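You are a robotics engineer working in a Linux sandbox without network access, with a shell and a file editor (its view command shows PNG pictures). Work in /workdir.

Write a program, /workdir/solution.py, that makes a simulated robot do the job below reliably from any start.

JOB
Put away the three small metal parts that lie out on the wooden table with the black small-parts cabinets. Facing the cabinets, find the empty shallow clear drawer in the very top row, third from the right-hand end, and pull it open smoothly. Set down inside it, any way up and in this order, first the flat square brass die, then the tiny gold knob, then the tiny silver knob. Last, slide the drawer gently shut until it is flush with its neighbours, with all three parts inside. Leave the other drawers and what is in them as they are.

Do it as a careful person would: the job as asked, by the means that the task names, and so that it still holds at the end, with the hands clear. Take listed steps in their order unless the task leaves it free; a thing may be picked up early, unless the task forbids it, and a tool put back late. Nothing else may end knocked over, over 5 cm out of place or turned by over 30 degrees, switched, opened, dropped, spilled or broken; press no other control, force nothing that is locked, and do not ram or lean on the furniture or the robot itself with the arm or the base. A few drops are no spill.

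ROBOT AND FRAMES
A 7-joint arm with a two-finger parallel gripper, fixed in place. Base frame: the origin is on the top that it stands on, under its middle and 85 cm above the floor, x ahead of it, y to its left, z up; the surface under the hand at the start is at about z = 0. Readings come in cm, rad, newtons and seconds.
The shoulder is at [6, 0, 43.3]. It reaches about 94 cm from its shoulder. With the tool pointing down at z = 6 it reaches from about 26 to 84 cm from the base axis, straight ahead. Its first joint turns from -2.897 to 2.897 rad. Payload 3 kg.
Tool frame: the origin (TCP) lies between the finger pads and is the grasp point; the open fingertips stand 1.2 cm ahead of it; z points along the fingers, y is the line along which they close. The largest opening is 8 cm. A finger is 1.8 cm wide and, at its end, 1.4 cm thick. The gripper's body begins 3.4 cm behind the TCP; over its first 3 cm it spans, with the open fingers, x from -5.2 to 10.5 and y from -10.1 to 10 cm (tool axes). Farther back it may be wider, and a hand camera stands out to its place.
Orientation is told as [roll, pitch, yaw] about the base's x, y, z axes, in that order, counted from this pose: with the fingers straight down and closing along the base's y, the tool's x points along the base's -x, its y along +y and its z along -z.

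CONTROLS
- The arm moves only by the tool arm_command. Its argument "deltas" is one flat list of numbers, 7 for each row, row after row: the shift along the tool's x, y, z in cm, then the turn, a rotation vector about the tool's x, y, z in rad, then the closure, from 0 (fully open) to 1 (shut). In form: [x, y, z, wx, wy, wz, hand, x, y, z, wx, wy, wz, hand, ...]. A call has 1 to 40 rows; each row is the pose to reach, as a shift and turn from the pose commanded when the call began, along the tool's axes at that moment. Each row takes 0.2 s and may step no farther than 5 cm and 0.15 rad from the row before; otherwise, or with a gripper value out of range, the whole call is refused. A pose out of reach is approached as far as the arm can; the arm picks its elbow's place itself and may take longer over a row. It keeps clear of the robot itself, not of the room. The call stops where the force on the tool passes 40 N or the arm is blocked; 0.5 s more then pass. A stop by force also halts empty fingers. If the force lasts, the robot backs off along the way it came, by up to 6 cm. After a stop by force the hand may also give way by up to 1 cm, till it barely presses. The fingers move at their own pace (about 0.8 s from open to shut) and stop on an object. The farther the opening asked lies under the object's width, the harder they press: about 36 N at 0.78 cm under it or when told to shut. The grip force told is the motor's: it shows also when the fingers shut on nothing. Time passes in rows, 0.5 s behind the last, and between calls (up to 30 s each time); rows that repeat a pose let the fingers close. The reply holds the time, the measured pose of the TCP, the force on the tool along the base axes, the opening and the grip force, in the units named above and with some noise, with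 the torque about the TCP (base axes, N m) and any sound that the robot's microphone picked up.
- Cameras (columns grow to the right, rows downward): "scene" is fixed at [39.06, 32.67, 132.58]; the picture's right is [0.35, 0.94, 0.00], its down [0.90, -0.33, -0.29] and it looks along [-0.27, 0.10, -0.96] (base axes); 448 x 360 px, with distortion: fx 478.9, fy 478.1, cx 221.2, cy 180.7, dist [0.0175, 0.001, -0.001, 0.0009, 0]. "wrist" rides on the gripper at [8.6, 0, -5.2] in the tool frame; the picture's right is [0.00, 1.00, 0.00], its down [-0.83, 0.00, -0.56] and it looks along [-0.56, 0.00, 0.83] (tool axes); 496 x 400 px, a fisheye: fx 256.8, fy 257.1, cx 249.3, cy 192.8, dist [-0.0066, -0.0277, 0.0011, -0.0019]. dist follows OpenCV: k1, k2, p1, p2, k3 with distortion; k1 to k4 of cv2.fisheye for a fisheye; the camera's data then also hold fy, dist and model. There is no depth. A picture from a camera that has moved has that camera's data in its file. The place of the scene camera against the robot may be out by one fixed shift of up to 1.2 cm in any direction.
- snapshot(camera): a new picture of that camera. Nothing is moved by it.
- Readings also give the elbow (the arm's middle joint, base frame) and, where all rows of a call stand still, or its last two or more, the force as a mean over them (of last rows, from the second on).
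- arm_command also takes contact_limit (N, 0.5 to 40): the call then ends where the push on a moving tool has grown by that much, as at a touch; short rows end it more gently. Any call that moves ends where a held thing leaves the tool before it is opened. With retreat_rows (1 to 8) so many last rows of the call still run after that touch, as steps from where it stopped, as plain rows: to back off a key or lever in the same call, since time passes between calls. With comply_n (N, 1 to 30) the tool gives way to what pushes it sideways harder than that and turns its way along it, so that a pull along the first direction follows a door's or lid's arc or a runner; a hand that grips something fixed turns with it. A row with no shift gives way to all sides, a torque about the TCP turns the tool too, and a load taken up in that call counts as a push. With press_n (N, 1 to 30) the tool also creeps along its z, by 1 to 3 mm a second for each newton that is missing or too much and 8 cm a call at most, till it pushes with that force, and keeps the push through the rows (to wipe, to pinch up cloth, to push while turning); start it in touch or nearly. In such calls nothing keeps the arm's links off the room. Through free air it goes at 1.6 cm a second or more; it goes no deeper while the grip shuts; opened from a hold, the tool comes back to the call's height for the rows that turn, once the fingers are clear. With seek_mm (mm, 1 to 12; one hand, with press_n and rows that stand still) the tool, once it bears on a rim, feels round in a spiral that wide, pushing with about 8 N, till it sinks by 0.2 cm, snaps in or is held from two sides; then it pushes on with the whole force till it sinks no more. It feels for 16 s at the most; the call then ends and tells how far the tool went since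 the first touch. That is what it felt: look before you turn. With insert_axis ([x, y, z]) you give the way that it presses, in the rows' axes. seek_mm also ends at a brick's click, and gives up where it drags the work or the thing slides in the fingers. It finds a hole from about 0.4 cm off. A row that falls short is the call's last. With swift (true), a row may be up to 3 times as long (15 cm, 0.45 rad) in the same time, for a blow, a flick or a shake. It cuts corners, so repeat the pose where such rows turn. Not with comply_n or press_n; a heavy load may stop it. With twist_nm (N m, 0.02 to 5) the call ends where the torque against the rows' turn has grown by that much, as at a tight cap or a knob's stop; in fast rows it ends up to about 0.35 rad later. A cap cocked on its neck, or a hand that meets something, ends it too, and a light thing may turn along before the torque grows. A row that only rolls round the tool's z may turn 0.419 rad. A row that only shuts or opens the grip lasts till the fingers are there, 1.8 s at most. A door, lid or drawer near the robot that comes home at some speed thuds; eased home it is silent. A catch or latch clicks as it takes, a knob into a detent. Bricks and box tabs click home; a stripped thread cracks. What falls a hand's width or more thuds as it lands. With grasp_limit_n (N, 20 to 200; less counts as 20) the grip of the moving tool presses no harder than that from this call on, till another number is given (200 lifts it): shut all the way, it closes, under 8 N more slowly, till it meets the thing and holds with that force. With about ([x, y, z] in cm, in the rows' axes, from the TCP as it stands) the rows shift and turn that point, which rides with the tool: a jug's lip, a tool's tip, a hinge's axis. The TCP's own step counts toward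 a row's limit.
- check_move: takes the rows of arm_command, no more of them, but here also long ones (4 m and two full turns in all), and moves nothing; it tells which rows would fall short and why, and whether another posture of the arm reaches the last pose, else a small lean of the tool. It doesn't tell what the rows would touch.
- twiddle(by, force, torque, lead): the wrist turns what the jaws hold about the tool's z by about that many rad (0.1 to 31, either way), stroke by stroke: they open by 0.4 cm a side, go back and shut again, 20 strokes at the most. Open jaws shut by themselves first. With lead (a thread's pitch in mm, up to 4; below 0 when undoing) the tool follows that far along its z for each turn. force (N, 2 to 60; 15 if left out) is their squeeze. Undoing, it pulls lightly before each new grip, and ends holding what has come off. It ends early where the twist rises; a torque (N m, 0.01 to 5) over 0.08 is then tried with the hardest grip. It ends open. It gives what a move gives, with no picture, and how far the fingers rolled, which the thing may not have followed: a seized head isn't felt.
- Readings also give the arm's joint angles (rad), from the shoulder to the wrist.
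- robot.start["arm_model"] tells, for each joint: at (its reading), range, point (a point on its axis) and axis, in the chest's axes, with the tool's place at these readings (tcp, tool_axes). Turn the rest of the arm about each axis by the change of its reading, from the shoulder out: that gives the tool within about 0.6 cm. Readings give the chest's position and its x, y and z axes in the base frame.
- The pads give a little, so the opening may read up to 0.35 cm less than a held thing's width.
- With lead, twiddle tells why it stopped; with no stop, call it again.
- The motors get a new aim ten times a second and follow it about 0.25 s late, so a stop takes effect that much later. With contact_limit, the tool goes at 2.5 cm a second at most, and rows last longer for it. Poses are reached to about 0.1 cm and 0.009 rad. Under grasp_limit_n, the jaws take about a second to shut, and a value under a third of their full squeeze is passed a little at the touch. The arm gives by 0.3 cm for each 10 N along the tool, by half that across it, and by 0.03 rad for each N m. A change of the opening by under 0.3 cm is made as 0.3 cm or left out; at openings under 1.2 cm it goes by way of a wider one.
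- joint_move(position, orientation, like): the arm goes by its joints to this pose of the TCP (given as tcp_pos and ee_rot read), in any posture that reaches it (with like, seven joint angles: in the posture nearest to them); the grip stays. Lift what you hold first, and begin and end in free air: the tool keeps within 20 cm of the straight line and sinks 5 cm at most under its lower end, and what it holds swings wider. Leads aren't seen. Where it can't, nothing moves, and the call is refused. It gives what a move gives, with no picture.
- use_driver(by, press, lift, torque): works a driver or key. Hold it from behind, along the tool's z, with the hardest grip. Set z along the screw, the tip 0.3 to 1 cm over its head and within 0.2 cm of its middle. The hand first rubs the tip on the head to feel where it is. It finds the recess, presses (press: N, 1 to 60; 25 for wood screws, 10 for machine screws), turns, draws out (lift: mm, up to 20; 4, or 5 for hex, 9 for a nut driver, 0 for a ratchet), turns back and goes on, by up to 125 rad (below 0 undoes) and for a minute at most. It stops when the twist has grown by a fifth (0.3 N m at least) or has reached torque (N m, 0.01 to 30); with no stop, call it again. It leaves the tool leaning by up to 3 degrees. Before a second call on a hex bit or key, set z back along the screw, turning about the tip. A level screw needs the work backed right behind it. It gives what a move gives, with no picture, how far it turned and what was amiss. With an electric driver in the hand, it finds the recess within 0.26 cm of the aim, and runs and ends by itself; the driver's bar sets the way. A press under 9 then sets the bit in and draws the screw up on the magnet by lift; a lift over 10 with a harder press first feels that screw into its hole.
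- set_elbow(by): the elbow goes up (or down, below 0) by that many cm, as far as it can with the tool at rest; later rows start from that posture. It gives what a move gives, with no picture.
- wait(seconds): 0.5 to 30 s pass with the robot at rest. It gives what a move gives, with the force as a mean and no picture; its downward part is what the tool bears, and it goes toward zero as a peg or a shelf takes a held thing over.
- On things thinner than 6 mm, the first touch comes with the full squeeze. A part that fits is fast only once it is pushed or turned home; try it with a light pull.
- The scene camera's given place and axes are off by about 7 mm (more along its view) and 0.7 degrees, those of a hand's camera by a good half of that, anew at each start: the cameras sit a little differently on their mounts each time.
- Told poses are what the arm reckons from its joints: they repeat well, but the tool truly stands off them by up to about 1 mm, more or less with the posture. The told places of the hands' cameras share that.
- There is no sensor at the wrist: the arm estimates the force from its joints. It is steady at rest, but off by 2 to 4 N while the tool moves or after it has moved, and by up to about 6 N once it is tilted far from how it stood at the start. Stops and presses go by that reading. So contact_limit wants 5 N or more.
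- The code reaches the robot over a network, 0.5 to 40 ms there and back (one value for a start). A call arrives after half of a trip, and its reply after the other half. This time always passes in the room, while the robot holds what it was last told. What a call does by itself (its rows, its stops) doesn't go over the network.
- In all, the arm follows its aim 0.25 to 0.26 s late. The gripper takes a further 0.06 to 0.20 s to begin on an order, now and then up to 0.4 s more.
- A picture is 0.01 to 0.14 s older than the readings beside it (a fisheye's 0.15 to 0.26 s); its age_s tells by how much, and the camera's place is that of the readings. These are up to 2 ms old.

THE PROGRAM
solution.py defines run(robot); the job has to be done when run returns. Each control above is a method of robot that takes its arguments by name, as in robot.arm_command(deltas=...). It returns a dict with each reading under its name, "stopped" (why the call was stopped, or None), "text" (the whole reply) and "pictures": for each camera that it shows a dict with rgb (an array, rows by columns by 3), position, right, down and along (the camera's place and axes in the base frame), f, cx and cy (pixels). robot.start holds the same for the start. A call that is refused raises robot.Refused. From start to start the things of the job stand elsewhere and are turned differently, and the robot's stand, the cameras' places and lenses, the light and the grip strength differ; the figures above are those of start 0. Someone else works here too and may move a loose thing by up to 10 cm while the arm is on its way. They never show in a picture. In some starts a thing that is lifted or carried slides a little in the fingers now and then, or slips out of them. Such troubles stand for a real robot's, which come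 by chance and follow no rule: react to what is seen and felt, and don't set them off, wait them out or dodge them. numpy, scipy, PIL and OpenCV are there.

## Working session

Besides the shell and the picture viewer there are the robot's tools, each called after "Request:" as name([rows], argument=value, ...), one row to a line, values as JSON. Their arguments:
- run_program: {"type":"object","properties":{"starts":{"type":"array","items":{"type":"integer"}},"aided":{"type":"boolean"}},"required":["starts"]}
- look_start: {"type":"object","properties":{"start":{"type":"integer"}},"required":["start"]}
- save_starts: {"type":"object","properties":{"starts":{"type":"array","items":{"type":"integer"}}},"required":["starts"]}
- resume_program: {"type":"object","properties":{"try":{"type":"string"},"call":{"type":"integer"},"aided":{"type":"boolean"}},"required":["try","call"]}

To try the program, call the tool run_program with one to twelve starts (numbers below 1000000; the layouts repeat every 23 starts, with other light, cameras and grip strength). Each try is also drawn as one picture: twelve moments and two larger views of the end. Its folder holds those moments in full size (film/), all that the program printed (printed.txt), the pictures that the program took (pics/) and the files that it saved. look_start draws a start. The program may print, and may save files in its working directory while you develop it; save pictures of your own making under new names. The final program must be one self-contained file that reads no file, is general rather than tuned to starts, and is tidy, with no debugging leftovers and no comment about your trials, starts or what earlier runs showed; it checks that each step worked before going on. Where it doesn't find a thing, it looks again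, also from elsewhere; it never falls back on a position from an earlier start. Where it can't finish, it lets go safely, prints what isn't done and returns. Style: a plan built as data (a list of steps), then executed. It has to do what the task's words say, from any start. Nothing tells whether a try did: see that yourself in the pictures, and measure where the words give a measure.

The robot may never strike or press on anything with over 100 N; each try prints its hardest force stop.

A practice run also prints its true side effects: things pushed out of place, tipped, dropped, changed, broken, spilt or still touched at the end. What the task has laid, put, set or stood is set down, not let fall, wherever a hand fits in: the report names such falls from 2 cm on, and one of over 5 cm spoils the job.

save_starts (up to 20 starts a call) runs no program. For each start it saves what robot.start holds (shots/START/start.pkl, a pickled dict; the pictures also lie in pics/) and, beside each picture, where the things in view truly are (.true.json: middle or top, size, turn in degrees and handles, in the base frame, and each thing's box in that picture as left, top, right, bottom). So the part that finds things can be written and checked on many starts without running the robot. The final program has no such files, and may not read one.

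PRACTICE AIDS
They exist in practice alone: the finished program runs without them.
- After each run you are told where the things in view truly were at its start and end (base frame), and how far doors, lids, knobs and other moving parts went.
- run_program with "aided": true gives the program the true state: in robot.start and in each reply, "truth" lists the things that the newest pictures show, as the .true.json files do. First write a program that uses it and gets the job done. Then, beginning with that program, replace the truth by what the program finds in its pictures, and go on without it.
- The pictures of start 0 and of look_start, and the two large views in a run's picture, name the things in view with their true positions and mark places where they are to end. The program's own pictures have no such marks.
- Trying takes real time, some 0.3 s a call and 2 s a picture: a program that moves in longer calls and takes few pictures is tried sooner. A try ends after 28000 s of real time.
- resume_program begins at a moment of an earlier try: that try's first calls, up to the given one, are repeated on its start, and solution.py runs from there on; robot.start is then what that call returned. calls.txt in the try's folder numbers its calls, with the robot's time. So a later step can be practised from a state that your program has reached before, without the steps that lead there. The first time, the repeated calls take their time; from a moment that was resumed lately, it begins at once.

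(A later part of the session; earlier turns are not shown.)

```bash
cd /workdir; ls; ls src dev; wc -l src/*; cat src/a_head.py src/b_arm.py src/c_plan.py
```

```text
__pycache__
dev
pics
runs
shots
solution.py
src
start0
tools_show.py
dev:
base.py
cam.py
data.py
dbg.py
e1.py
e2.py
e3.py
e4.py
e5.py
e6.py
e7.py
fit1.py
fit2.py
handm.py
kin.py
lib.py
log.sh
mk.sh
parts.pkl
sheet.py
show.py
x.sh
x_survey.py
xbase.py

src:
a_head.py
b_arm.py
c_plan.py
d_cam.py
e_cabinet.py
f_parts.py
g_grasp.py
h_job.py
   96 src/a_head.py
   84 src/b_arm.py
  216 src/c_plan.py
   92 src/d_cam.py
  118 src/e_cabinet.py
  172 src/f_parts.py
   76 src/g_grasp.py
  313 src/h_job.py
 1167 total
"""Put the brass die, the gold knob and the silver knob away in the empty top drawer.

Lengths are in cm. The cabinet frame has its origin on the table under the middle of the
drawer's front, X to the right of someone facing the cabinets, Y into them and Z up.
"""
import collections
import itertools

import cv2
import numpy as np
from scipy import ndimage
from scipy.optimize import least_squares, minimize
from scipy.sparse.csgraph import dijkstra
from scipy.spatial.transform import Rotation


class Trouble(Exception):
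    """A step that could not be done."""


# ---------------------------------------------------------------- geometry

UP = np.array([0.0, 0.0, 1.0])
TOOL_DOWN = np.diag([-1.0, 1.0, -1.0])


def unit(v):
    v = np.asarray(v, float)
    return v / np.linalg.norm(v, axis=-1, keepdims=True)


def turn(rotvec):
    return Rotation.from_rotvec(rotvec).as_matrix()


def rotvec_of(matrices):
    flat = Rotation.from_matrix(matrices.reshape(-1, 3, 3)).as_rotvec()
    return flat.reshape(matrices.shape[:-1])


def tool_axes(heading, tilt, roll=0.0):
    """Tool axes for fingers that lean by `tilt` from straight down toward `heading` (degrees).

    The hand camera is on the side of `heading`. `roll` lifts one end of the hand's body.
    """
    h, t, r = np.radians([heading, tilt, roll])
    return turn([0, 0, h + np.pi]) @ turn([r, 0, 0]) @ turn([0, t, 0]) @ TOOL_DOWN


def box_distance(points, low, high):
    d = np.maximum(low - points, points - high)
    return np.linalg.norm(np.maximum(d, 0), axis=-1) + np.minimum(d.max(-1), 0)


def box_entry(origin, rays, low, high):
    """Distance along each ray to the box (inf for a miss) and the axis of the face it meets."""
    with np.errstate(divide="ignore", invalid="ignore"):
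        a, b = (low - origin) / rays, (high - origin) / rays
    near = np.minimum(a, b)
    enter, leave = near.max(-1), np.maximum(a, b).min(-1)
    return np.where((enter < leave) & (enter > 0), enter, np.inf), near.argmax(-1)


class Frame:
    """An upright frame: its origin on the table and its turn about the vertical."""

    def __init__(self, x, y, yaw):
        self.pose = np.array([x, y, yaw], float)
        self.origin = np.array([x, y, 0.0])
        self.axes = turn([0, 0, yaw])
        self.heading = np.degrees(yaw)

    def to_base(self, points):
        return np.asarray(points, float) @ self.axes.T + self.origin

    def to_local(self, points):
        return (np.asarray(points, float) - self.origin) @ self.axes


# ---------------------------------------------------------------- the furniture (cabinet frame)

CABINET_TOP = 60.05
CABINETS = np.array([[[-15.0, 0, 0], [25.0, 15.5, CABINET_TOP]],
                     [[-60.0, 0, 0], [-20.0, 15.5, CABINET_TOP]]])
TABLE = np.array([[-68.0, -43.0, -5.0], [31.8, 17.0, 0.0]])
SURROUNDINGS = np.array([[[-200, 16.0, -90], [200, 60, 250]],      # wall
                         [[34.0, -32, -90], [90, 20, 20]],         # machine beside the table
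                         [[-200, -200, -90], [-76, 20, 250]]])     # shelving
BAR_DEPTH = 0.27
UPRIGHT_BARS = (-4.85, 4.85, 14.55)
LEVEL_BARS = (52.4, 45.05, 37.8, 30.0, 22.2, 14.85, 7.5)
COLUMNS = (-9.7, 0.0, 9.7, 19.4)
ROWS = (56.2, 48.9, 41.6, 34.3, 26.2, 18.9, 11.6, 4.3)
TAB_HEIGHT, TAB_WIDTH, TAB_LENGTH = 56.5, 5.57, 1.6
DRAWER_FLOOR, DRAWER_RIM, DRAWER_HALF_WIDTH = 53.2, 59.2, 4.15
DRAWER_TRAVEL = 12.25


# ---------------------------------------------------------------- the arm (base frame)

JOINT_AXES = np.array([[0, 0, 1.0], [0, 1, 0]] * 4)[:7]
JOINT_POINTS = np.array([[6, 0, 43.3], [6, 0, 43.3], [6, 0, 74.9], [14.25, 0, 74.9],
                         [6, 0, 113.3], [6, 0, 113.3], [-2.8, 0, 113.3]])
HOME_TCP = np.array([-2.8, 0, 133.99])
JOINT_LOW = np.array([-2.862, -1.728, -2.862, 0.105, -2.862, -0.576, -3.648])
JOINT_HIGH = np.array([2.862, 1.728, 2.862, 3.037, 2.862, 3.124, 2.077])
PLATE = np.array([[-21.0, -13.5, 7.0], [14.4, 21.3, 10.0]])
POSTS = ((0.0, 0.0, 11.0, 7.0), (6.0, 0.0, 7.5, 24.0), (-16.0, 16.3, 3.5, 200.0))  # x, y, radius, top

# Link, centre (with all joints at zero) and radius of the balls that cover the arm and the hand.
BALLS = np.array([
    (0, 6, 0, 27, 6.5), (0, 6, -3, 35, 6.5), (0, 6, -7.5, 43.3, 6.3),
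    (1, 6, 0, 43.3, 6.5), (1, 6, 7.5, 43.3, 6.3), (1, 6, 3.5, 52, 6.5), (1, 6, 0, 60, 6.3),
    (2, 6, 0, 66, 6.3), (2, 10, 3, 71, 6.5), (2, 14.25, 5.8, 74.9, 6.3),
    (3, 14.25, -5.8, 74.9, 6.3), (3, 14.25, 0, 74.9, 6), (3, 10, -3, 79, 6.5), (3, 6, 0, 84, 6.3),
    (4, 6, 0, 90, 6.3), (4, 6, 3, 95, 5.5), (4, 6, 8, 100, 3.8), (4, 6, 9, 106, 4),
    (4, 6, 8.3, 113.3, 5.3), (4, 6, 4, 113.3, 5.2),
    (5, 6, -0.5, 113.3, 5.2), (5, 1.6, 0, 113.3, 5.5), (5, -2.8, 0, 109.5, 5.2), (5, -2.8, 0, 115, 5),
    (6, -2.8, 0, 119.5, 4.8)]
    + [(6, *(HOME_TCP + (x, y, z)), r) for x, y, z, r in (
        (0, -8, -6, 3.2), (0, -4, -6, 3.2), (0, 0, -6, 3.2), (0, 4, -6, 3.2), (0, 8, -6, 3.2),
        (0, -7, -11, 4), (0, 0, -9.5, 3.8), (0, 7, -9, 3.5), (-3.8, 0, -6.2, 2.7),
        (9.3, 0, -6.3, 2.4), (5.5, 0, -8.5, 2.2), (0, -4.7, -0.6, 2.1), (0, 4.7, -0.6, 2.1), (0, 0, 0, 2.5))])
BALL_LINK = BALLS[:, 0].astype(int)
BALL_RADIUS = BALLS[:, 4]
ARM_BALLS = np.arange(len(BALLS)) < 25


def link_poses(q):
    """Rotation and shift of each link, for any stack of postures."""
    q = np.asarray(q, float)
    shape = q.shape[:-1]
    rot, shift = np.broadcast_to(np.eye(3), shape + (3, 3)), np.zeros(shape + (3,))
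    rots, shifts = [], []
    for i, point in enumerate(JOINT_POINTS):
        a, b, k = (2, 0, 1) if i % 2 else (0, 1, 2)
        joint = np.zeros(shape + (3, 3))
        joint[..., a, a] = joint[..., b, b] = np.cos(q[..., i])
        joint[..., b, a] = np.sin(q[..., i])
        joint[..., a, b] = -joint[..., b, a]
        joint[..., k, k] = 1
        turned = rot @ joint
        rot, shift = turned, shift + rot @ point - turned @ point
        rots.append(rot)
        shifts.append(shift)
    return np.stack(rots, -3), np.stack(shifts, -2)


def tool_pose(q):
    rots, shifts = link_poses(q)
    return rots[..., 6, :, :] @ HOME_TCP + shifts[..., 6, :], rots[..., 6, :, :]


def ball_centres(q):
    rots, shifts = link_poses(q)
    return (rots[..., BALL_LINK, :, :] @ BALLS[:, 1:4, None])[..., 0] + shifts[..., BALL_LINK, :]


def solve_postures(position, axes, seeds, rounds=40, margin=0.03):
    """Least-change joint angles for a tool pose from each seed, and which of them reach it."""
    q = np.array(seeds, float).reshape(-1, 7)
    low, high = JOINT_LOW + margin, JOINT_HIGH - margin
    for done in range(rounds + 1):
        rots, shifts = link_poses(q)
        tcp = rots[:, 6] @ HOME_TCP + shifts[:, 6]
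        miss = np.hstack([(position - tcp) / 25, rotvec_of(axes @ rots[:, 6].transpose(0, 2, 1))])
        error = np.linalg.norm(miss, axis=1)
        if done == rounds or error.max() < 2e-4:
            break
        axis = (rots @ JOINT_AXES[..., None])[..., 0]
        point = (rots @ JOINT_POINTS[..., None])[..., 0] + shifts
        jacobian = np.concatenate([np.cross(axis, tcp[:, None] - point) / 25, axis], 2)
        free = np.ones_like(q)
        for _ in range(2):
            j = jacobian * free[..., None]
            step = (j @ np.linalg.solve(j.transpose(0, 2, 1) @ j + 2e-3 * np.eye(6), miss[..., None]))[..., 0]
            free = free * ~(((q <= low) & (step < 0)) | ((q >= high) & (step > 0)))
        step *= np.minimum(1, 0.5 / (abs(step).max(1, keepdims=True) + 1e-9))
        q = np.clip(q + step, low, high)
    return q, error < 2e-3


# ---------------------------------------------------------------- planning

JOINT_WEIGHT = np.array([1.5, 1.5, 1.2, 1.2, 0.7, 0.7, 0.5])
LINK_GAP = BALL_LINK[None] - BALL_LINK[:, None]
SELF_PAIRS = np.nonzero((LINK_GAP >= 4) | ((BALL_LINK[:, None] == 4) & (BALL_RADIUS < 2.45)[None]))


class Planner:
    """Finds postures and joint-space routes that keep the arm off the room and off itself."""

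    def __init__(self, cabinet):
        self.cabinet = cabinet
        self.drawer_out = False
        self.carrying = False
        self.margin = 4.0
        self.rng = np.random.default_rng(1)

    def boxes(self):
        drawer = [[[-4.6, -DRAWER_TRAVEL - 2, DRAWER_FLOOR - 0.6], [4.6, 0, DRAWER_RIM + 0.3]]]
        return np.concatenate([CABINETS, [TABLE + [[0, 0, 0], [0, 0, 2.3]]], SURROUNDINGS]
                              + [drawer] * self.drawer_out)

    def clearance(self, q, with_hand=True):
        """The least gap of each posture. Without the hand, only the arm's links count."""
        centres = ball_centres(q)
        boxes = self.boxes()
        local = self.cabinet.to_local(centres)
        gap = box_distance(local[..., None, :], boxes[:, 0], boxes[:, 1]).min(-1)
        stand = box_distance(centres, *PLATE)
        for x, y, radius, top in POSTS:
            side = np.hypot(centres[..., 0] - x, centres[..., 1] - y) - radius
            stand = np.minimum(stand, np.maximum(side, centres[..., 2] - top))
        gap = np.minimum(gap, np.where(BALL_LINK > 2, stand, np.inf)) - BALL_RADIUS
        a, b = SELF_PAIRS
        own = np.linalg.norm(centres[..., a, :] - centres[..., b, :], axis=-1) - BALL_RADIUS[a] - BALL_RADIUS[b]
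        if not with_hand:
            gap, own = gap[..., ARM_BALLS], own[..., ARM_BALLS[b]]
        return np.minimum(gap.min(-1), own.min(-1) + max(self.margin - 2, 0))

    def room(self, q):
        """Clearance on a journey; a carried part also has to stay over the table."""
        gap = self.clearance(q)
        if self.carrying:
            tcp = self.cabinet.to_local(tool_pose(q)[0])[..., :2]
            gap = np.minimum(gap, -0.4 * box_distance(tcp, TABLE[0, :2], TABLE[1, :2]))
        return gap

    def postures(self, poses, now, hand_gap=0.5):
        """Postures at the first pose from which the arm can glide through the others, as (cost, q)."""
        seeds = np.vstack([now, now + self.rng.normal(0, 0.5, (15, 7)),
                           self.rng.uniform(JOINT_LOW, JOINT_HIGH, (32, 7))])
        first, ok = solve_postures(*poses[0], seeds, margin=0.25)
        if ok.sum() < 4:
            first, ok = solve_postures(*poses[0], np.vstack([first, seeds]), margin=0.1)
        first = first[ok]
        first = first[self.clearance(first) > hand_gap]
        if not len(first):
            return []
        q, gap, worst_step = first, self.clearance(first, False), np.zeros(len(first))
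        slack = np.minimum(q - JOINT_LOW, JOINT_HIGH - q).min(1)
        for begin, end in zip(poses, poses[1:]):
            for pose in poses_between(begin, end, 2.0, 0.12):
                following, ok = solve_postures(*pose, q, rounds=8)
                worst_step = np.maximum(worst_step, abs(following - q).max(1))
                q = following
                gap = np.where(ok, np.minimum(gap, self.clearance(q, False)), -1)
                slack = np.minimum(slack, np.minimum(q - JOINT_LOW, JOINT_HIGH - q).min(1))
        cost = (0.35 * np.linalg.norm((first - now) * JOINT_WEIGHT, axis=1) + 2 * worst_step
                + 0.4 * np.maximum(4 - gap, 0) + 6 * np.maximum(0.25 - slack, 0))
        good = (gap > 0.5) & (slack > 0.05) & (worst_step < 0.35)
        return sorted(zip(cost[good], first[good]), key=lambda item: item[0])

    def route(self, start, goal):
        """Postures to pass on the way to the goal, or None. The margin tapers toward tight ends."""
        ends = np.array([start, goal])
        end_gaps = self.room(ends) - 0.3

        def safe(q):
            away = np.linalg.norm((q[:, None] - ends) * JOINT_WEIGHT, axis=2)
            return self.room(q) >= np.minimum(self.margin, (end_gaps + 4 * away).min(1))

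        def passable(a, b):
            return safe(np.linspace(a, b, int(np.linalg.norm((b - a) * JOINT_WEIGHT) / 0.05) + 2)).all()

        if passable(start, goal):
            return [goal]
        for spread in (0.25, 0.5, 0.9):
            nodes = start + self.rng.random((600, 1)) * (goal - start) + self.rng.normal(0, spread, (600, 7))
            nodes = np.clip(nodes, JOINT_LOW + 0.15, JOINT_HIGH - 0.15)
            nodes = np.vstack([ends, nodes[safe(nodes)][:120]])
            length = np.linalg.norm((nodes[:, None] - nodes) * JOINT_WEIGHT, axis=2)
            length = length ** 1.3 + 0.3
            known = set()
            for _ in range(250):
                total, before = dijkstra(length, indices=0, return_predecessors=True)
                if np.isinf(total[1]):
                    break
                path = [1]
                while path[0]:
                    path.insert(0, before[path[0]])
                for a, b in zip(path, path[1:]):
                    if (a, b) not in known and not passable(nodes[a], nodes[b]):
                        length[a, b] = length[b, a] = np.inf
                        break
                    known.add((a, b))
                else:
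                    route = [start]
                    while len(path) > 1:
                        far = next(i for i in range(len(path) - 1, 0, -1)
                                   if i == 1 or passable(route[-1], nodes[path[i]]))
                        path = path[far:]
                        route.append(nodes[path[0]])
                    return route[1:]
        return None


def poses_between(begin, end, step, angle):
    (p0, r0), (p1, r1) = begin, end
    rotvec = rotvec_of(r0.T @ r1)
    count = int(max(np.linalg.norm(p1 - p0) / step, np.linalg.norm(rotvec) / angle)) + 1
    return [(p0 + t * (p1 - p0), r0 @ turn(t * rotvec)) for t in np.arange(1, count + 1) / count]


# ---------------------------------------------------------------- moving

class Arm:
    """The robot's controls in terms of base-frame poses, with the latest readings."""

    def __init__(self, robot):
        self.robot = robot
        self.planner = None
        self.note(robot.start)
        self.closure = float(np.clip(1 - self.width / 8, 0, 1))

    def note(self, reply):
        self.position = np.array(reply["tcp_pos"], float)
        self.axes = Rotation.from_euler("xyz", reply["ee_rot"]).as_matrix() @ TOOL_DOWN
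        self.q = np.array(reply["joint angles"], float)
        self.width = reply["width"]
        self.force = np.array(reply["ft_force"], float)
        self.stopped = reply.get("stopped")

    def rest(self, seconds=0.5):
        self.note(self.robot.wait(seconds=seconds))

    def snapshot(self, camera="wrist"):
        self.rest()
        return self.robot.snapshot(camera=camera)["pictures"][camera]

    def glide(self, position, axes=None, speed=6.0, eased=False, **options):
        """Move the tool in a straight line at `speed` cm/s. Tells whether it arrived."""
        axes = self.axes if axes is None else axes
        shift, rotvec = (position - self.position) @ self.axes, rotvec_of(self.axes.T @ axes)
        rows = max(np.linalg.norm(shift) / (0.2 * speed), np.linalg.norm(rotvec) / 0.07) * (1.5 if eased else 1)
        count = min(int(rows) + 1, 40)
        share = np.arange(1, count + 1) / count
        if eased:
            share = share ** 2 * (3 - 2 * share)
        deltas = np.c_[share[:, None] * np.r_[shift, rotvec], np.full(count, self.closure)]
        self.note(self.robot.arm_command(deltas=deltas.ravel().tolist(), **options))
        return not self.stopped and np.linalg.norm(self.position - position) < 0.4

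    def set_fingers(self, opening, **options):
        self.closure = float(np.clip(1 - opening / 8, 0, 1))
        self.note(self.robot.arm_command(deltas=([0.0] * 6 + [self.closure]) * 2, **options))

    def hop(self, q):
        position, axes = tool_pose(q)
        angles = Rotation.from_matrix(axes @ TOOL_DOWN).as_euler("xyz")
        try:
            self.note(self.robot.joint_move(position=position.tolist(), orientation=angles.tolist(),
                                            like=q.tolist()))
        except self.robot.Refused:
            return False
        return not self.stopped and abs(self.q - q).max() < 0.15

    def travel(self, goal):
        """Go to a posture through free air, in short joint moves. Tells whether it arrived."""
        width = self.width
        for _ in range(3):
            route = self.planner.route(self.q, goal)
            if route is None:
                return False
            hops = [q for a, b in zip([self.q] + route, route)
                    for q in np.linspace(a, b, int(abs((b - a) * JOINT_WEIGHT).max() / 0.8) + 2)[1:]]
            for q in hops:
                arrived = self.hop(q)
                if self.planner.carrying and self.width < 0.6 * width:
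                    return False
                if not arrived:
                    break
            else:
                return True
        return False

    def take_up(self, options, hand_gap=0.5):
        """Go to the first pose of the cheapest feasible option, each being (cost, poses, tag).

        Returns that option's poses and tag, or None if none can be reached.
        """
        choices = []
        for extra, poses, tag in sorted(options, key=lambda option: option[0]):
            if choices and extra + 0.5 > choices[0][0]:
                break
            choices += [(extra + cost, q, poses, tag)
                        for cost, q in self.planner.postures(poses, self.q, hand_gap)[:3]]
            choices.sort(key=lambda choice: choice[0])
        width = self.width
        for _, q, poses, tag in choices[:6]:
            if self.travel(q):
                return poses, tag
            if self.planner.carrying and self.width < 0.6 * width:
                break
        return None
```

```bash
cd /workdir; cat src/g_grasp.py src/h_job.py
```

```text
# ---------------------------------------------------------------- grasps

FINGER_TIP, FINGER_HALF = 1.2, 0.9
APPROACH_OPENING = {"die": 6.2, "gold": 3.8, "silver": 3.8}
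HELD_WIDTH = {"die": (3.5, 4.4), "gold": (1.0, 2.4), "silver": (1.0, 2.4)}

Grasp = collections.namedtuple("Grasp", "heading tilt")


def shell(*sections):
    """Points on a solid that runs through rectangles given as (z, x from, x to, y from, y to)."""
    points = []
    for a, b in zip(sections, sections[1:]):
        for z, x0, x1, y0, y1 in np.linspace(a, b, int(abs(a[0] - b[0]) / 0.5) + 2):
            points += [(x, y, z) for x in (x0, x1) for y in np.linspace(y0, y1, int((y1 - y0) / 0.6) + 2)]
            points += [(x, y, z) for y in (y0, y1) for x in np.linspace(x0, x1, int((x1 - x0) / 0.6) + 2)]
    return np.array(points)


FINGER = shell((1.2, -0.9, 0.9, 0, 1.3), (-0.8, -0.9, 0.9, 0, 1.5), (-2.4, -1.05, 1.05, 0.5, 2.5),
               (-3.7, -1.05, 1.05, 0.5, 2.6))
HAND_BODY = np.vstack([
    shell((-3.6, -1.9, 1.9, -9.5, 9.4), (-4.5, -2.05, 2.05, -10.1, 10), (-10.4, -3.0, 3.0, -9.6, 9.0)),
    shell((-4.5, -5.25, -2.8, -1.6, 1.6), (-8, -5.25, -2.8, -1.6, 1.6)),
    shell((0, -1.35, 1.35, -1.55, 1.35), (-2.6, -1.35, 1.35, -1.55, 1.35)) @ turn([0, 0.593, 0]) + HAND_CAMERA])


def hand_gap(position, axes, opening, cabinet, others):
    """The least gap between the hand and the stand, the cabinets, the table or other parts."""
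    finger = FINGER + (0, opening / 2, 0)
    points = np.vstack([HAND_BODY, finger, finger * (1, -1, 1)]) @ axes.T + position
    gaps = [box_distance(points, *PLATE), points[:len(HAND_BODY), 2] + 0.3, -cabinet.to_local(points)[:, 1]]
    gaps += [np.maximum(np.hypot(points[:, 0] - x, points[:, 1] - y) - radius, points[:, 2] - top)
             for x, y, radius, top in POSTS]
    gaps += [np.linalg.norm(points - part.centre, axis=1) - (2.9 if part.kind == "die" else 1.2) for part in others]
    return min(gap.min() for gap in gaps)


def grasp_pose(part, grasp, floor):
    """The tool pose for taking a part, with the fingertips no lower than `floor`.

    Parts are taken near the fingertips, so that they reach down to the drawer's floor.
    """
    axes = tool_axes(*grasp)
    tilt = np.radians(grasp.tilt)
    ahead = turn(np.radians(grasp.heading) * UP)[:, 0]
    lowest = floor + FINGER_TIP * np.cos(tilt) + FINGER_HALF * np.sin(tilt)
    if part.kind == "die":
        position = part.centre - 2.0 * np.sin(tilt) * ahead
        return np.r_[position[:2], lowest + 0.25 * (grasp.tilt < 10)], axes
    position = part.centre - 0.5 * axes[:, 2]
    return np.r_[position[:2], max(position[2], lowest)], axes


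def grasp_options(part, cabinet, others):
    """Ways to take a part, as (cost, poses from the look to the lift, grasp)."""
    inward = np.degrees(np.arctan2(-part.centre[1], 6 - part.centre[0]))
    if part.kind == "die":
        headings, tilts = part.angle + np.arange(0, 360, 90), {33: 0, 20: 0.4, 45: 0.4, 0: 0.9}
    elif part.angle is None:
        headings, tilts = inward + np.arange(0, 360, 22.5), {0: 0, 18: 0.3, 33: 0.6, 48: 0.9}
    else:
        headings, tilts = part.angle + np.arange(0, 360, 90), {0: 0, 18: 0.3, 33: 0.6, 48: 0.9}
    options = []
    for heading, (tilt, cost) in itertools.product(headings, tilts.items()):
        grasp = Grasp(heading, tilt)
        position, axes = grasp_pose(part, grasp, 0.25)
        above = position - 7 * axes[:, 2] + 2.5 * np.sin(np.radians(tilt)) * UP
        gap = min(hand_gap(p, axes, APPROACH_OPENING[part.kind], cabinet, others)
                  for p in np.linspace(position, above, 3))
        if gap > 0.5:
            twist = 1 - np.cos(np.radians(heading - inward))
            options.append((cost + 0.2 * twist + 0.5 * max(2 - gap, 0), [(above, axes), (position, axes)], grasp))
    return options


# ---------------------------------------------------------------- the job

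RIGHT, INWARD = np.array([1.0, 0, 0]), np.array([0, 1.0, 0])

# Places of the hand camera in the cabinet frame: eye, target, and what may be at the picture's top.
FRONT_VIEWS = [((14, -22, 55), (5, 0, 42), (UP, UP - RIGHT)),
               ((14, -24, 40), (4, 0, 34), (-RIGHT, RIGHT, UP - RIGHT))]
TABLE_VIEWS = [((12, -17, 38), (9, -7, 8), (-RIGHT, -RIGHT - INWARD, INWARD)),
               ((8, -27, 36), (6, -25, 0), (-INWARD, -INWARD - RIGHT, RIGHT - INWARD)),
               ((20, -32, 30), (11, -30, 0), (-RIGHT, -RIGHT - INWARD, INWARD - RIGHT))]
SPARE_VIEWS = [((14, -38, 34), (14, -32, 0), (INWARD, RIGHT, INWARD - RIGHT)),
               ((-6, -30, 30), (-14, -28, 0), (-RIGHT, INWARD, -INWARD)),
               ((-16, -16, 34), (-24, -12, 0), (-RIGHT, -INWARD, INWARD))]
STRADDLE = 6.8
DRAWER_SPOTS = {"die": 5.3, "gold": 10.4, "silver": 8.4}
NAMES = {"die": "brass die", "gold": "gold knob", "silver": "silver knob"}


class Job:
    def __init__(self, robot):
        self.robot = robot
        self.arm = Arm(robot)
        self.cabinet = None
        self.mount = np.zeros(6)
        self.shots = []        # hand pictures that show the drawers' fronts
        self.seen = {}         # where the parts on the table were last seen
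        self.front_touch = None
        self.grasp = None

    # ----- looking

    def use_frame(self, cabinet):
        self.cabinet = self.arm.planner.cabinet = cabinet

    def look_from(self, eye, target, tops):
        """A hand picture and the posture that it was taken in, or None if the place is out of reach."""
        frame = self.cabinet
        options = [(0.4 * i, [viewpoint(frame.to_base(eye), frame.to_base(target), frame.axes @ top)], None)
                   for i, top in enumerate(tops)]
        if self.arm.take_up(options, self.arm.planner.margin):
            return self.arm.snapshot(), self.arm.q
        return None

    def table_view(self, shot, q):
        return TableView(Picture(shot, self.mount), q, self.cabinet)

    def refit(self):
        cabinet, mount, agreeing = locate_exactly(self.cabinet, self.shots, self.mount)
        print("refit", cabinet.pose, mount, agreeing)  # DEBUG
        if agreeing >= 40:
            self.use_frame(cabinet)
            self.mount = mount
        return agreeing >= 40

    def find_cabinets(self):
        arm = self.arm
        views = [(Picture(self.robot.start["pictures"][camera]), arm.q) for camera in ("scene", "wrist")]
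        for swing in (0.7, -1.4, None):
            cabinet, gain = locate_roughly(views)
            if gain > 0.15:
                break
            if swing is None:
                raise Trouble("the cabinets are not in sight")
            arm.glide(arm.position + 3 * UP, turn(swing * UP) @ arm.axes, contact_limit=10)
            views = [(Picture(arm.snapshot(camera)), arm.q) for camera in ("scene", "wrist")]
        arm.planner = Planner(cabinet)
        self.use_frame(cabinet)
        arm.set_fingers(8)
        for place in FRONT_VIEWS:
            look = self.look_from(*place)
            if look:
                self.shots.append(look[0])
                views.append((Picture(look[0]), look[1]))
                self.use_frame(locate_roughly(views[1:])[0])
                arm.planner.margin = 2.5
        if not self.shots:
            raise Trouble("the cabinets' front cannot be looked at")

    def survey(self):
        """Look the table over; the same pictures fix the cabinets' place and the camera's mount."""
        looks = []
        for count, place in enumerate(TABLE_VIEWS + SPARE_VIEWS, 1):
            look = self.look_from(*place)
            if look:
                looks.append(look)
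                self.shots.append(look[0])
            if count >= len(TABLE_VIEWS) and looks and self.refit():
                break
        else:
            raise Trouble("the grid of drawers is not recognised")
        views = [self.table_view(*look) for look in looks]
        for kind in NAMES:
            part = spot(views, kind, self.taken_places(kind), 0.3)
            if part:
                self.seen[kind] = part
        for kind in NAMES:
            if kind not in self.seen:
                self.search(kind)
        print("seen", self.seen)  # DEBUG

    def taken_places(self, kind):
        return [(part.centre, 3.3 if other == "die" else 1.4) for other, part in self.seen.items()
                if other != kind and (other == "die" or kind == "die" or other == "gold")]

    def search(self, kind, rejected=()):
        """Look for a part from one place after another, also under the rim of the robot's stand."""
        base = self.cabinet.to_local(np.zeros(3))
        low = [(base + eye, base + target, (-RIGHT, RIGHT, -INWARD))
               for eye, target in (((40, 2, 19), (15, 0, 0)), ((34, 16, 15), (8, 12, 0)))]
        self.arm.set_fingers(8)
        views = []
        places = TABLE_VIEWS[1:] + low + SPARE_VIEWS + TABLE_VIEWS[:1]
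        for place in places:
            look = self.look_from(*place)
            if look:
                views.append(self.table_view(*look))
                part = spot(views[-1:], kind, self.taken_places(kind) + list(rejected), 0.35)
                if part:
                    break
        else:
            part = spot(views, kind, self.taken_places(kind) + list(rejected), 0.15) if views else None
        if part:
            self.seen[kind] = part
        return part

    # ----- the drawer

    def front_pose(self, pitch, out):
        """The fingertips astride the tab and touching the front of a drawer that stands `out` cm out."""
        angle = np.radians(pitch)
        reach = FINGER_TIP * np.cos(angle) + FINGER_HALF * np.sin(angle)
        height = TAB_HEIGHT + 0.6 * np.sin(angle)
        return self.cabinet.to_base([0, -reach - out, height]), tool_axes(self.cabinet.heading + 90, 90 - pitch)

    def face_drawer(self, begin, end, pitches):
        """Stand before the drawer's front so that it can be slid from `begin` to `end`. Gives the pitch."""
        options = []
        for pitch in pitches:
            (first, axes), (last, _) = self.front_pose(pitch, begin), self.front_pose(pitch, end)
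            poses = [(p, axes) for p in (first - 6.5 * axes[:, 2], first, last, last - 6.5 * axes[:, 2])]
            options.append((0.015 * abs(pitch - 20), poses, pitch))
        reached = self.arm.take_up(options)
        if not reached:
            raise Trouble("the drawer is out of reach")
        return reached[1]

    def feel_front(self, pitch):
        """Creep on until the drawer's front stops the fingertips. Gives how far out it stands."""
        arm = self.arm
        for _ in range(3):
            arm.glide(*self.front_pose(pitch, -0.7), speed=0.4, contact_limit=7)
            out = (self.front_pose(pitch, 0)[0] - arm.position) @ self.cabinet.axes[:, 1]
            print("feel", out, arm.stopped, arm.force)  # DEBUG
            if arm.stopped and out < 0.45:
                break
        return out

    def open_drawer(self):
        arm = self.arm
        pitch = self.face_drawer(0, DRAWER_TRAVEL, (20, 30, 45, 55))
        self.shots.append(arm.snapshot())
        self.refit()
        arm.closure = 1 - STRADDLE / 8
        arm.glide(*self.front_pose(pitch, 2.4))
        if not arm.glide(*self.front_pose(pitch, 0.55), speed=2, contact_limit=8):
            raise Trouble("the fingers do not fit round the drawer's tab")
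        out = self.feel_front(pitch)
        if abs(out) > 0.6:
            raise Trouble("the drawer's front is not where it was seen")
        self.use_frame(Frame(*self.cabinet.to_base(-out * INWARD)[:2], self.cabinet.pose[2]))
        arm.glide(*self.front_pose(pitch, 0.2), speed=1)
        arm.set_fingers(0, grasp_limit_n=40)
        print("tab", arm.width, arm.force @ self.cabinet.axes, self.cabinet.to_local(arm.position))  # DEBUG
        if abs(arm.width - TAB_WIDTH) > 0.45:
            raise Trouble("the drawer's tab is not in the grip")
        arm.planner.drawer_out = True
        pulled = arm.glide(*self.front_pose(pitch, DRAWER_TRAVEL + 0.2), speed=3.5, eased=True)
        print("pulled", arm.width, arm.force @ self.cabinet.axes, self.cabinet.to_local(arm.position))  # DEBUG
        if not pulled or abs(arm.width - TAB_WIDTH) > 0.45:
            raise Trouble("the drawer did not come out")
        arm.set_fingers(STRADDLE)
        arm.glide(arm.position - 6.5 * arm.axes[:, 2], eased=True)

    def shut_drawer(self):
        arm = self.arm
        arm.set_fingers(STRADDLE)
        pitch = self.face_drawer(DRAWER_TRAVEL, 0, (20, 30, 45, 55))
        arm.glide(*self.front_pose(pitch, DRAWER_TRAVEL + 2.4))
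        arm.glide(*self.front_pose(pitch, DRAWER_TRAVEL + 0.3), speed=2, contact_limit=10)
        arm.glide(*self.front_pose(pitch, 0.6), speed=3, eased=True)
        out = self.feel_front(pitch)
        arm.glide(*self.front_pose(pitch, max(out, 0) + 2.2), speed=3)
        arm.glide(arm.position - 5 * arm.axes[:, 2])
        if out > 0.2:
            raise Trouble("the drawer stands out by %.1f cm" % out)
        arm.planner.drawer_out = False

    # ----- the parts

    def holds(self, kind):
        low, high = HELD_WIDTH[kind]
        return low < self.arm.width < high

    def pick_up(self, kind, rejected):
        """Go to the part, look at it closely and lift it. Tells whether it is in the hand."""
        arm = self.arm
        arm.set_fingers(8)
        part = self.seen.pop(kind)
        for _ in range(4):
            reached = arm.take_up(grasp_options(part, self.cabinet, self.seen.values()))
            if not reached:
                raise Trouble("the %s is out of reach" % NAMES[kind])
            (above, _), (planned, _) = reached[0]
            grasp, expected = reached[1], part
            view = self.table_view(arm.snapshot(), arm.q)
            part = spot([view], kind, self.taken_places(kind), 0.3)
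            print("close", grasp, part)  # DEBUG
            if part is None:
                rejected.append((expected.centre, 1.5))
                return False
            if (part.angle is None) != (expected.angle is None):
                continue
            twist = 0 if part.angle is None else (part.angle - expected.angle + 45) % 90 - 45
            if np.linalg.norm(part.centre - expected.centre) < 1.3 and abs(twist) < 12:
                break
        else:
            return False
        self.grasp = grasp = grasp._replace(heading=grasp.heading + twist)
        sweep = part.centre * (1, 1, 0) + np.outer([-3.5, -2.9, 2.9, 3.5], tool_axes(*grasp)[:, 1])
        position, axes = grasp_pose(part, grasp, 0.25 if view.bare(sweep) else 0.45)
        back = above - planned
        arm.closure = 1 - APPROACH_OPENING[kind] / 8
        arm.glide(position + 0.4 * back, axes, eased=True)
        if arm.glide(position, axes, speed=2, contact_limit=8):
            arm.set_fingers(0, grasp_limit_n=200)
        print("grip", arm.width, arm.stopped, arm.position, position)  # DEBUG
        if not self.holds(kind):
            arm.set_fingers(APPROACH_OPENING[kind])
        arm.glide(position + back, axes, eased=True)
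        print("lift", arm.width, arm.stopped)  # DEBUG
        return arm.closure == 1 and self.holds(kind)

    def drop_off_options(self, kind):
        """Poses above and in the drawer. The die lies across it, and the fingers close along it."""
        depth, options = DRAWER_SPOTS[kind], []
        if kind == "die":
            side = 1.8 * np.sin(np.radians(self.grasp.tilt))
            ways = [(0, 180, 4, (-side, -depth, 56.4)), (0.2, 0, -4, (side, -depth, 56.4))]
        else:
            ways = [(0, 270, 0, (0, -depth, 55.8)), (0.8, 90, 0, (0, -depth, 56.1))]
        for cost, heading, roll, place in ways:
            position, axes = self.cabinet.to_base(place), tool_axes(self.cabinet.heading + heading, 0, roll)
            options.append((cost, [(position + 9 * UP, axes), (position, axes)], None))
        return options

    def set_down(self, kind):
        """Carry the part to the drawer and set it down there. Tells whether it got there in the grip."""
        arm = self.arm
        arm.planner.carrying = True
        reached = arm.take_up(self.drop_off_options(kind))
        arm.planner.carrying = False
        print("carried", arm.width, arm.stopped)  # DEBUG
        if not self.holds(kind):
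            return False
        if not reached:
            raise Trouble("there is no way to carry the %s to the drawer" % NAMES[kind])
        (above, axes), (position, _) = reached[0]
        if arm.glide(position + 3 * UP, axes, speed=2.5, contact_limit=7):
            arm.glide(position, axes, speed=0.8, contact_limit=6)
        print("down", self.cabinet.to_local(arm.position), arm.width, arm.stopped, arm.force)  # DEBUG
        inside = arm.position[2] < DRAWER_RIM - 0.5
        if inside:
            arm.set_fingers(max(arm.width + 0.7, 2.1))
        arm.glide(above, axes, eased=True)
        return inside

    def put_away(self, kind):
        rejected = []
        for _ in range(7):
            if kind not in self.seen and not self.search(kind, rejected):
                raise Trouble("the %s is nowhere in sight" % NAMES[kind])
            if self.pick_up(kind, rejected) and self.set_down(kind):
                self.arm.snapshot()  # DEBUG
                return
        raise Trouble("the %s could not be got into the drawer" % NAMES[kind])

    def let_go(self):
        pass


PLAN = [
    ("find the cabinets", Job.find_cabinets, ()),
    ("look the table over", Job.survey, ()),
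    ("pull the drawer open", Job.open_drawer, ()),
    ("put the brass die into the drawer", Job.put_away, ("die",)),
    ("put the gold knob into the drawer", Job.put_away, ("gold",)),
    ("put the silver knob into the drawer", Job.put_away, ("silver",)),
    ("slide the drawer shut", Job.shut_drawer, ()),
]


def run(robot):
    job = Job(robot)
    for done, (_, step, arguments) in enumerate(PLAN):
        try:
            step(job, *arguments)
        except (Trouble, robot.Refused) as trouble:
            job.let_go()
            print("Stopped: %s. Not done: %s." % (trouble, "; ".join(name for name, *_ in PLAN[done:])))
            return
    print("The three parts are in the drawer, and it is shut.")
```

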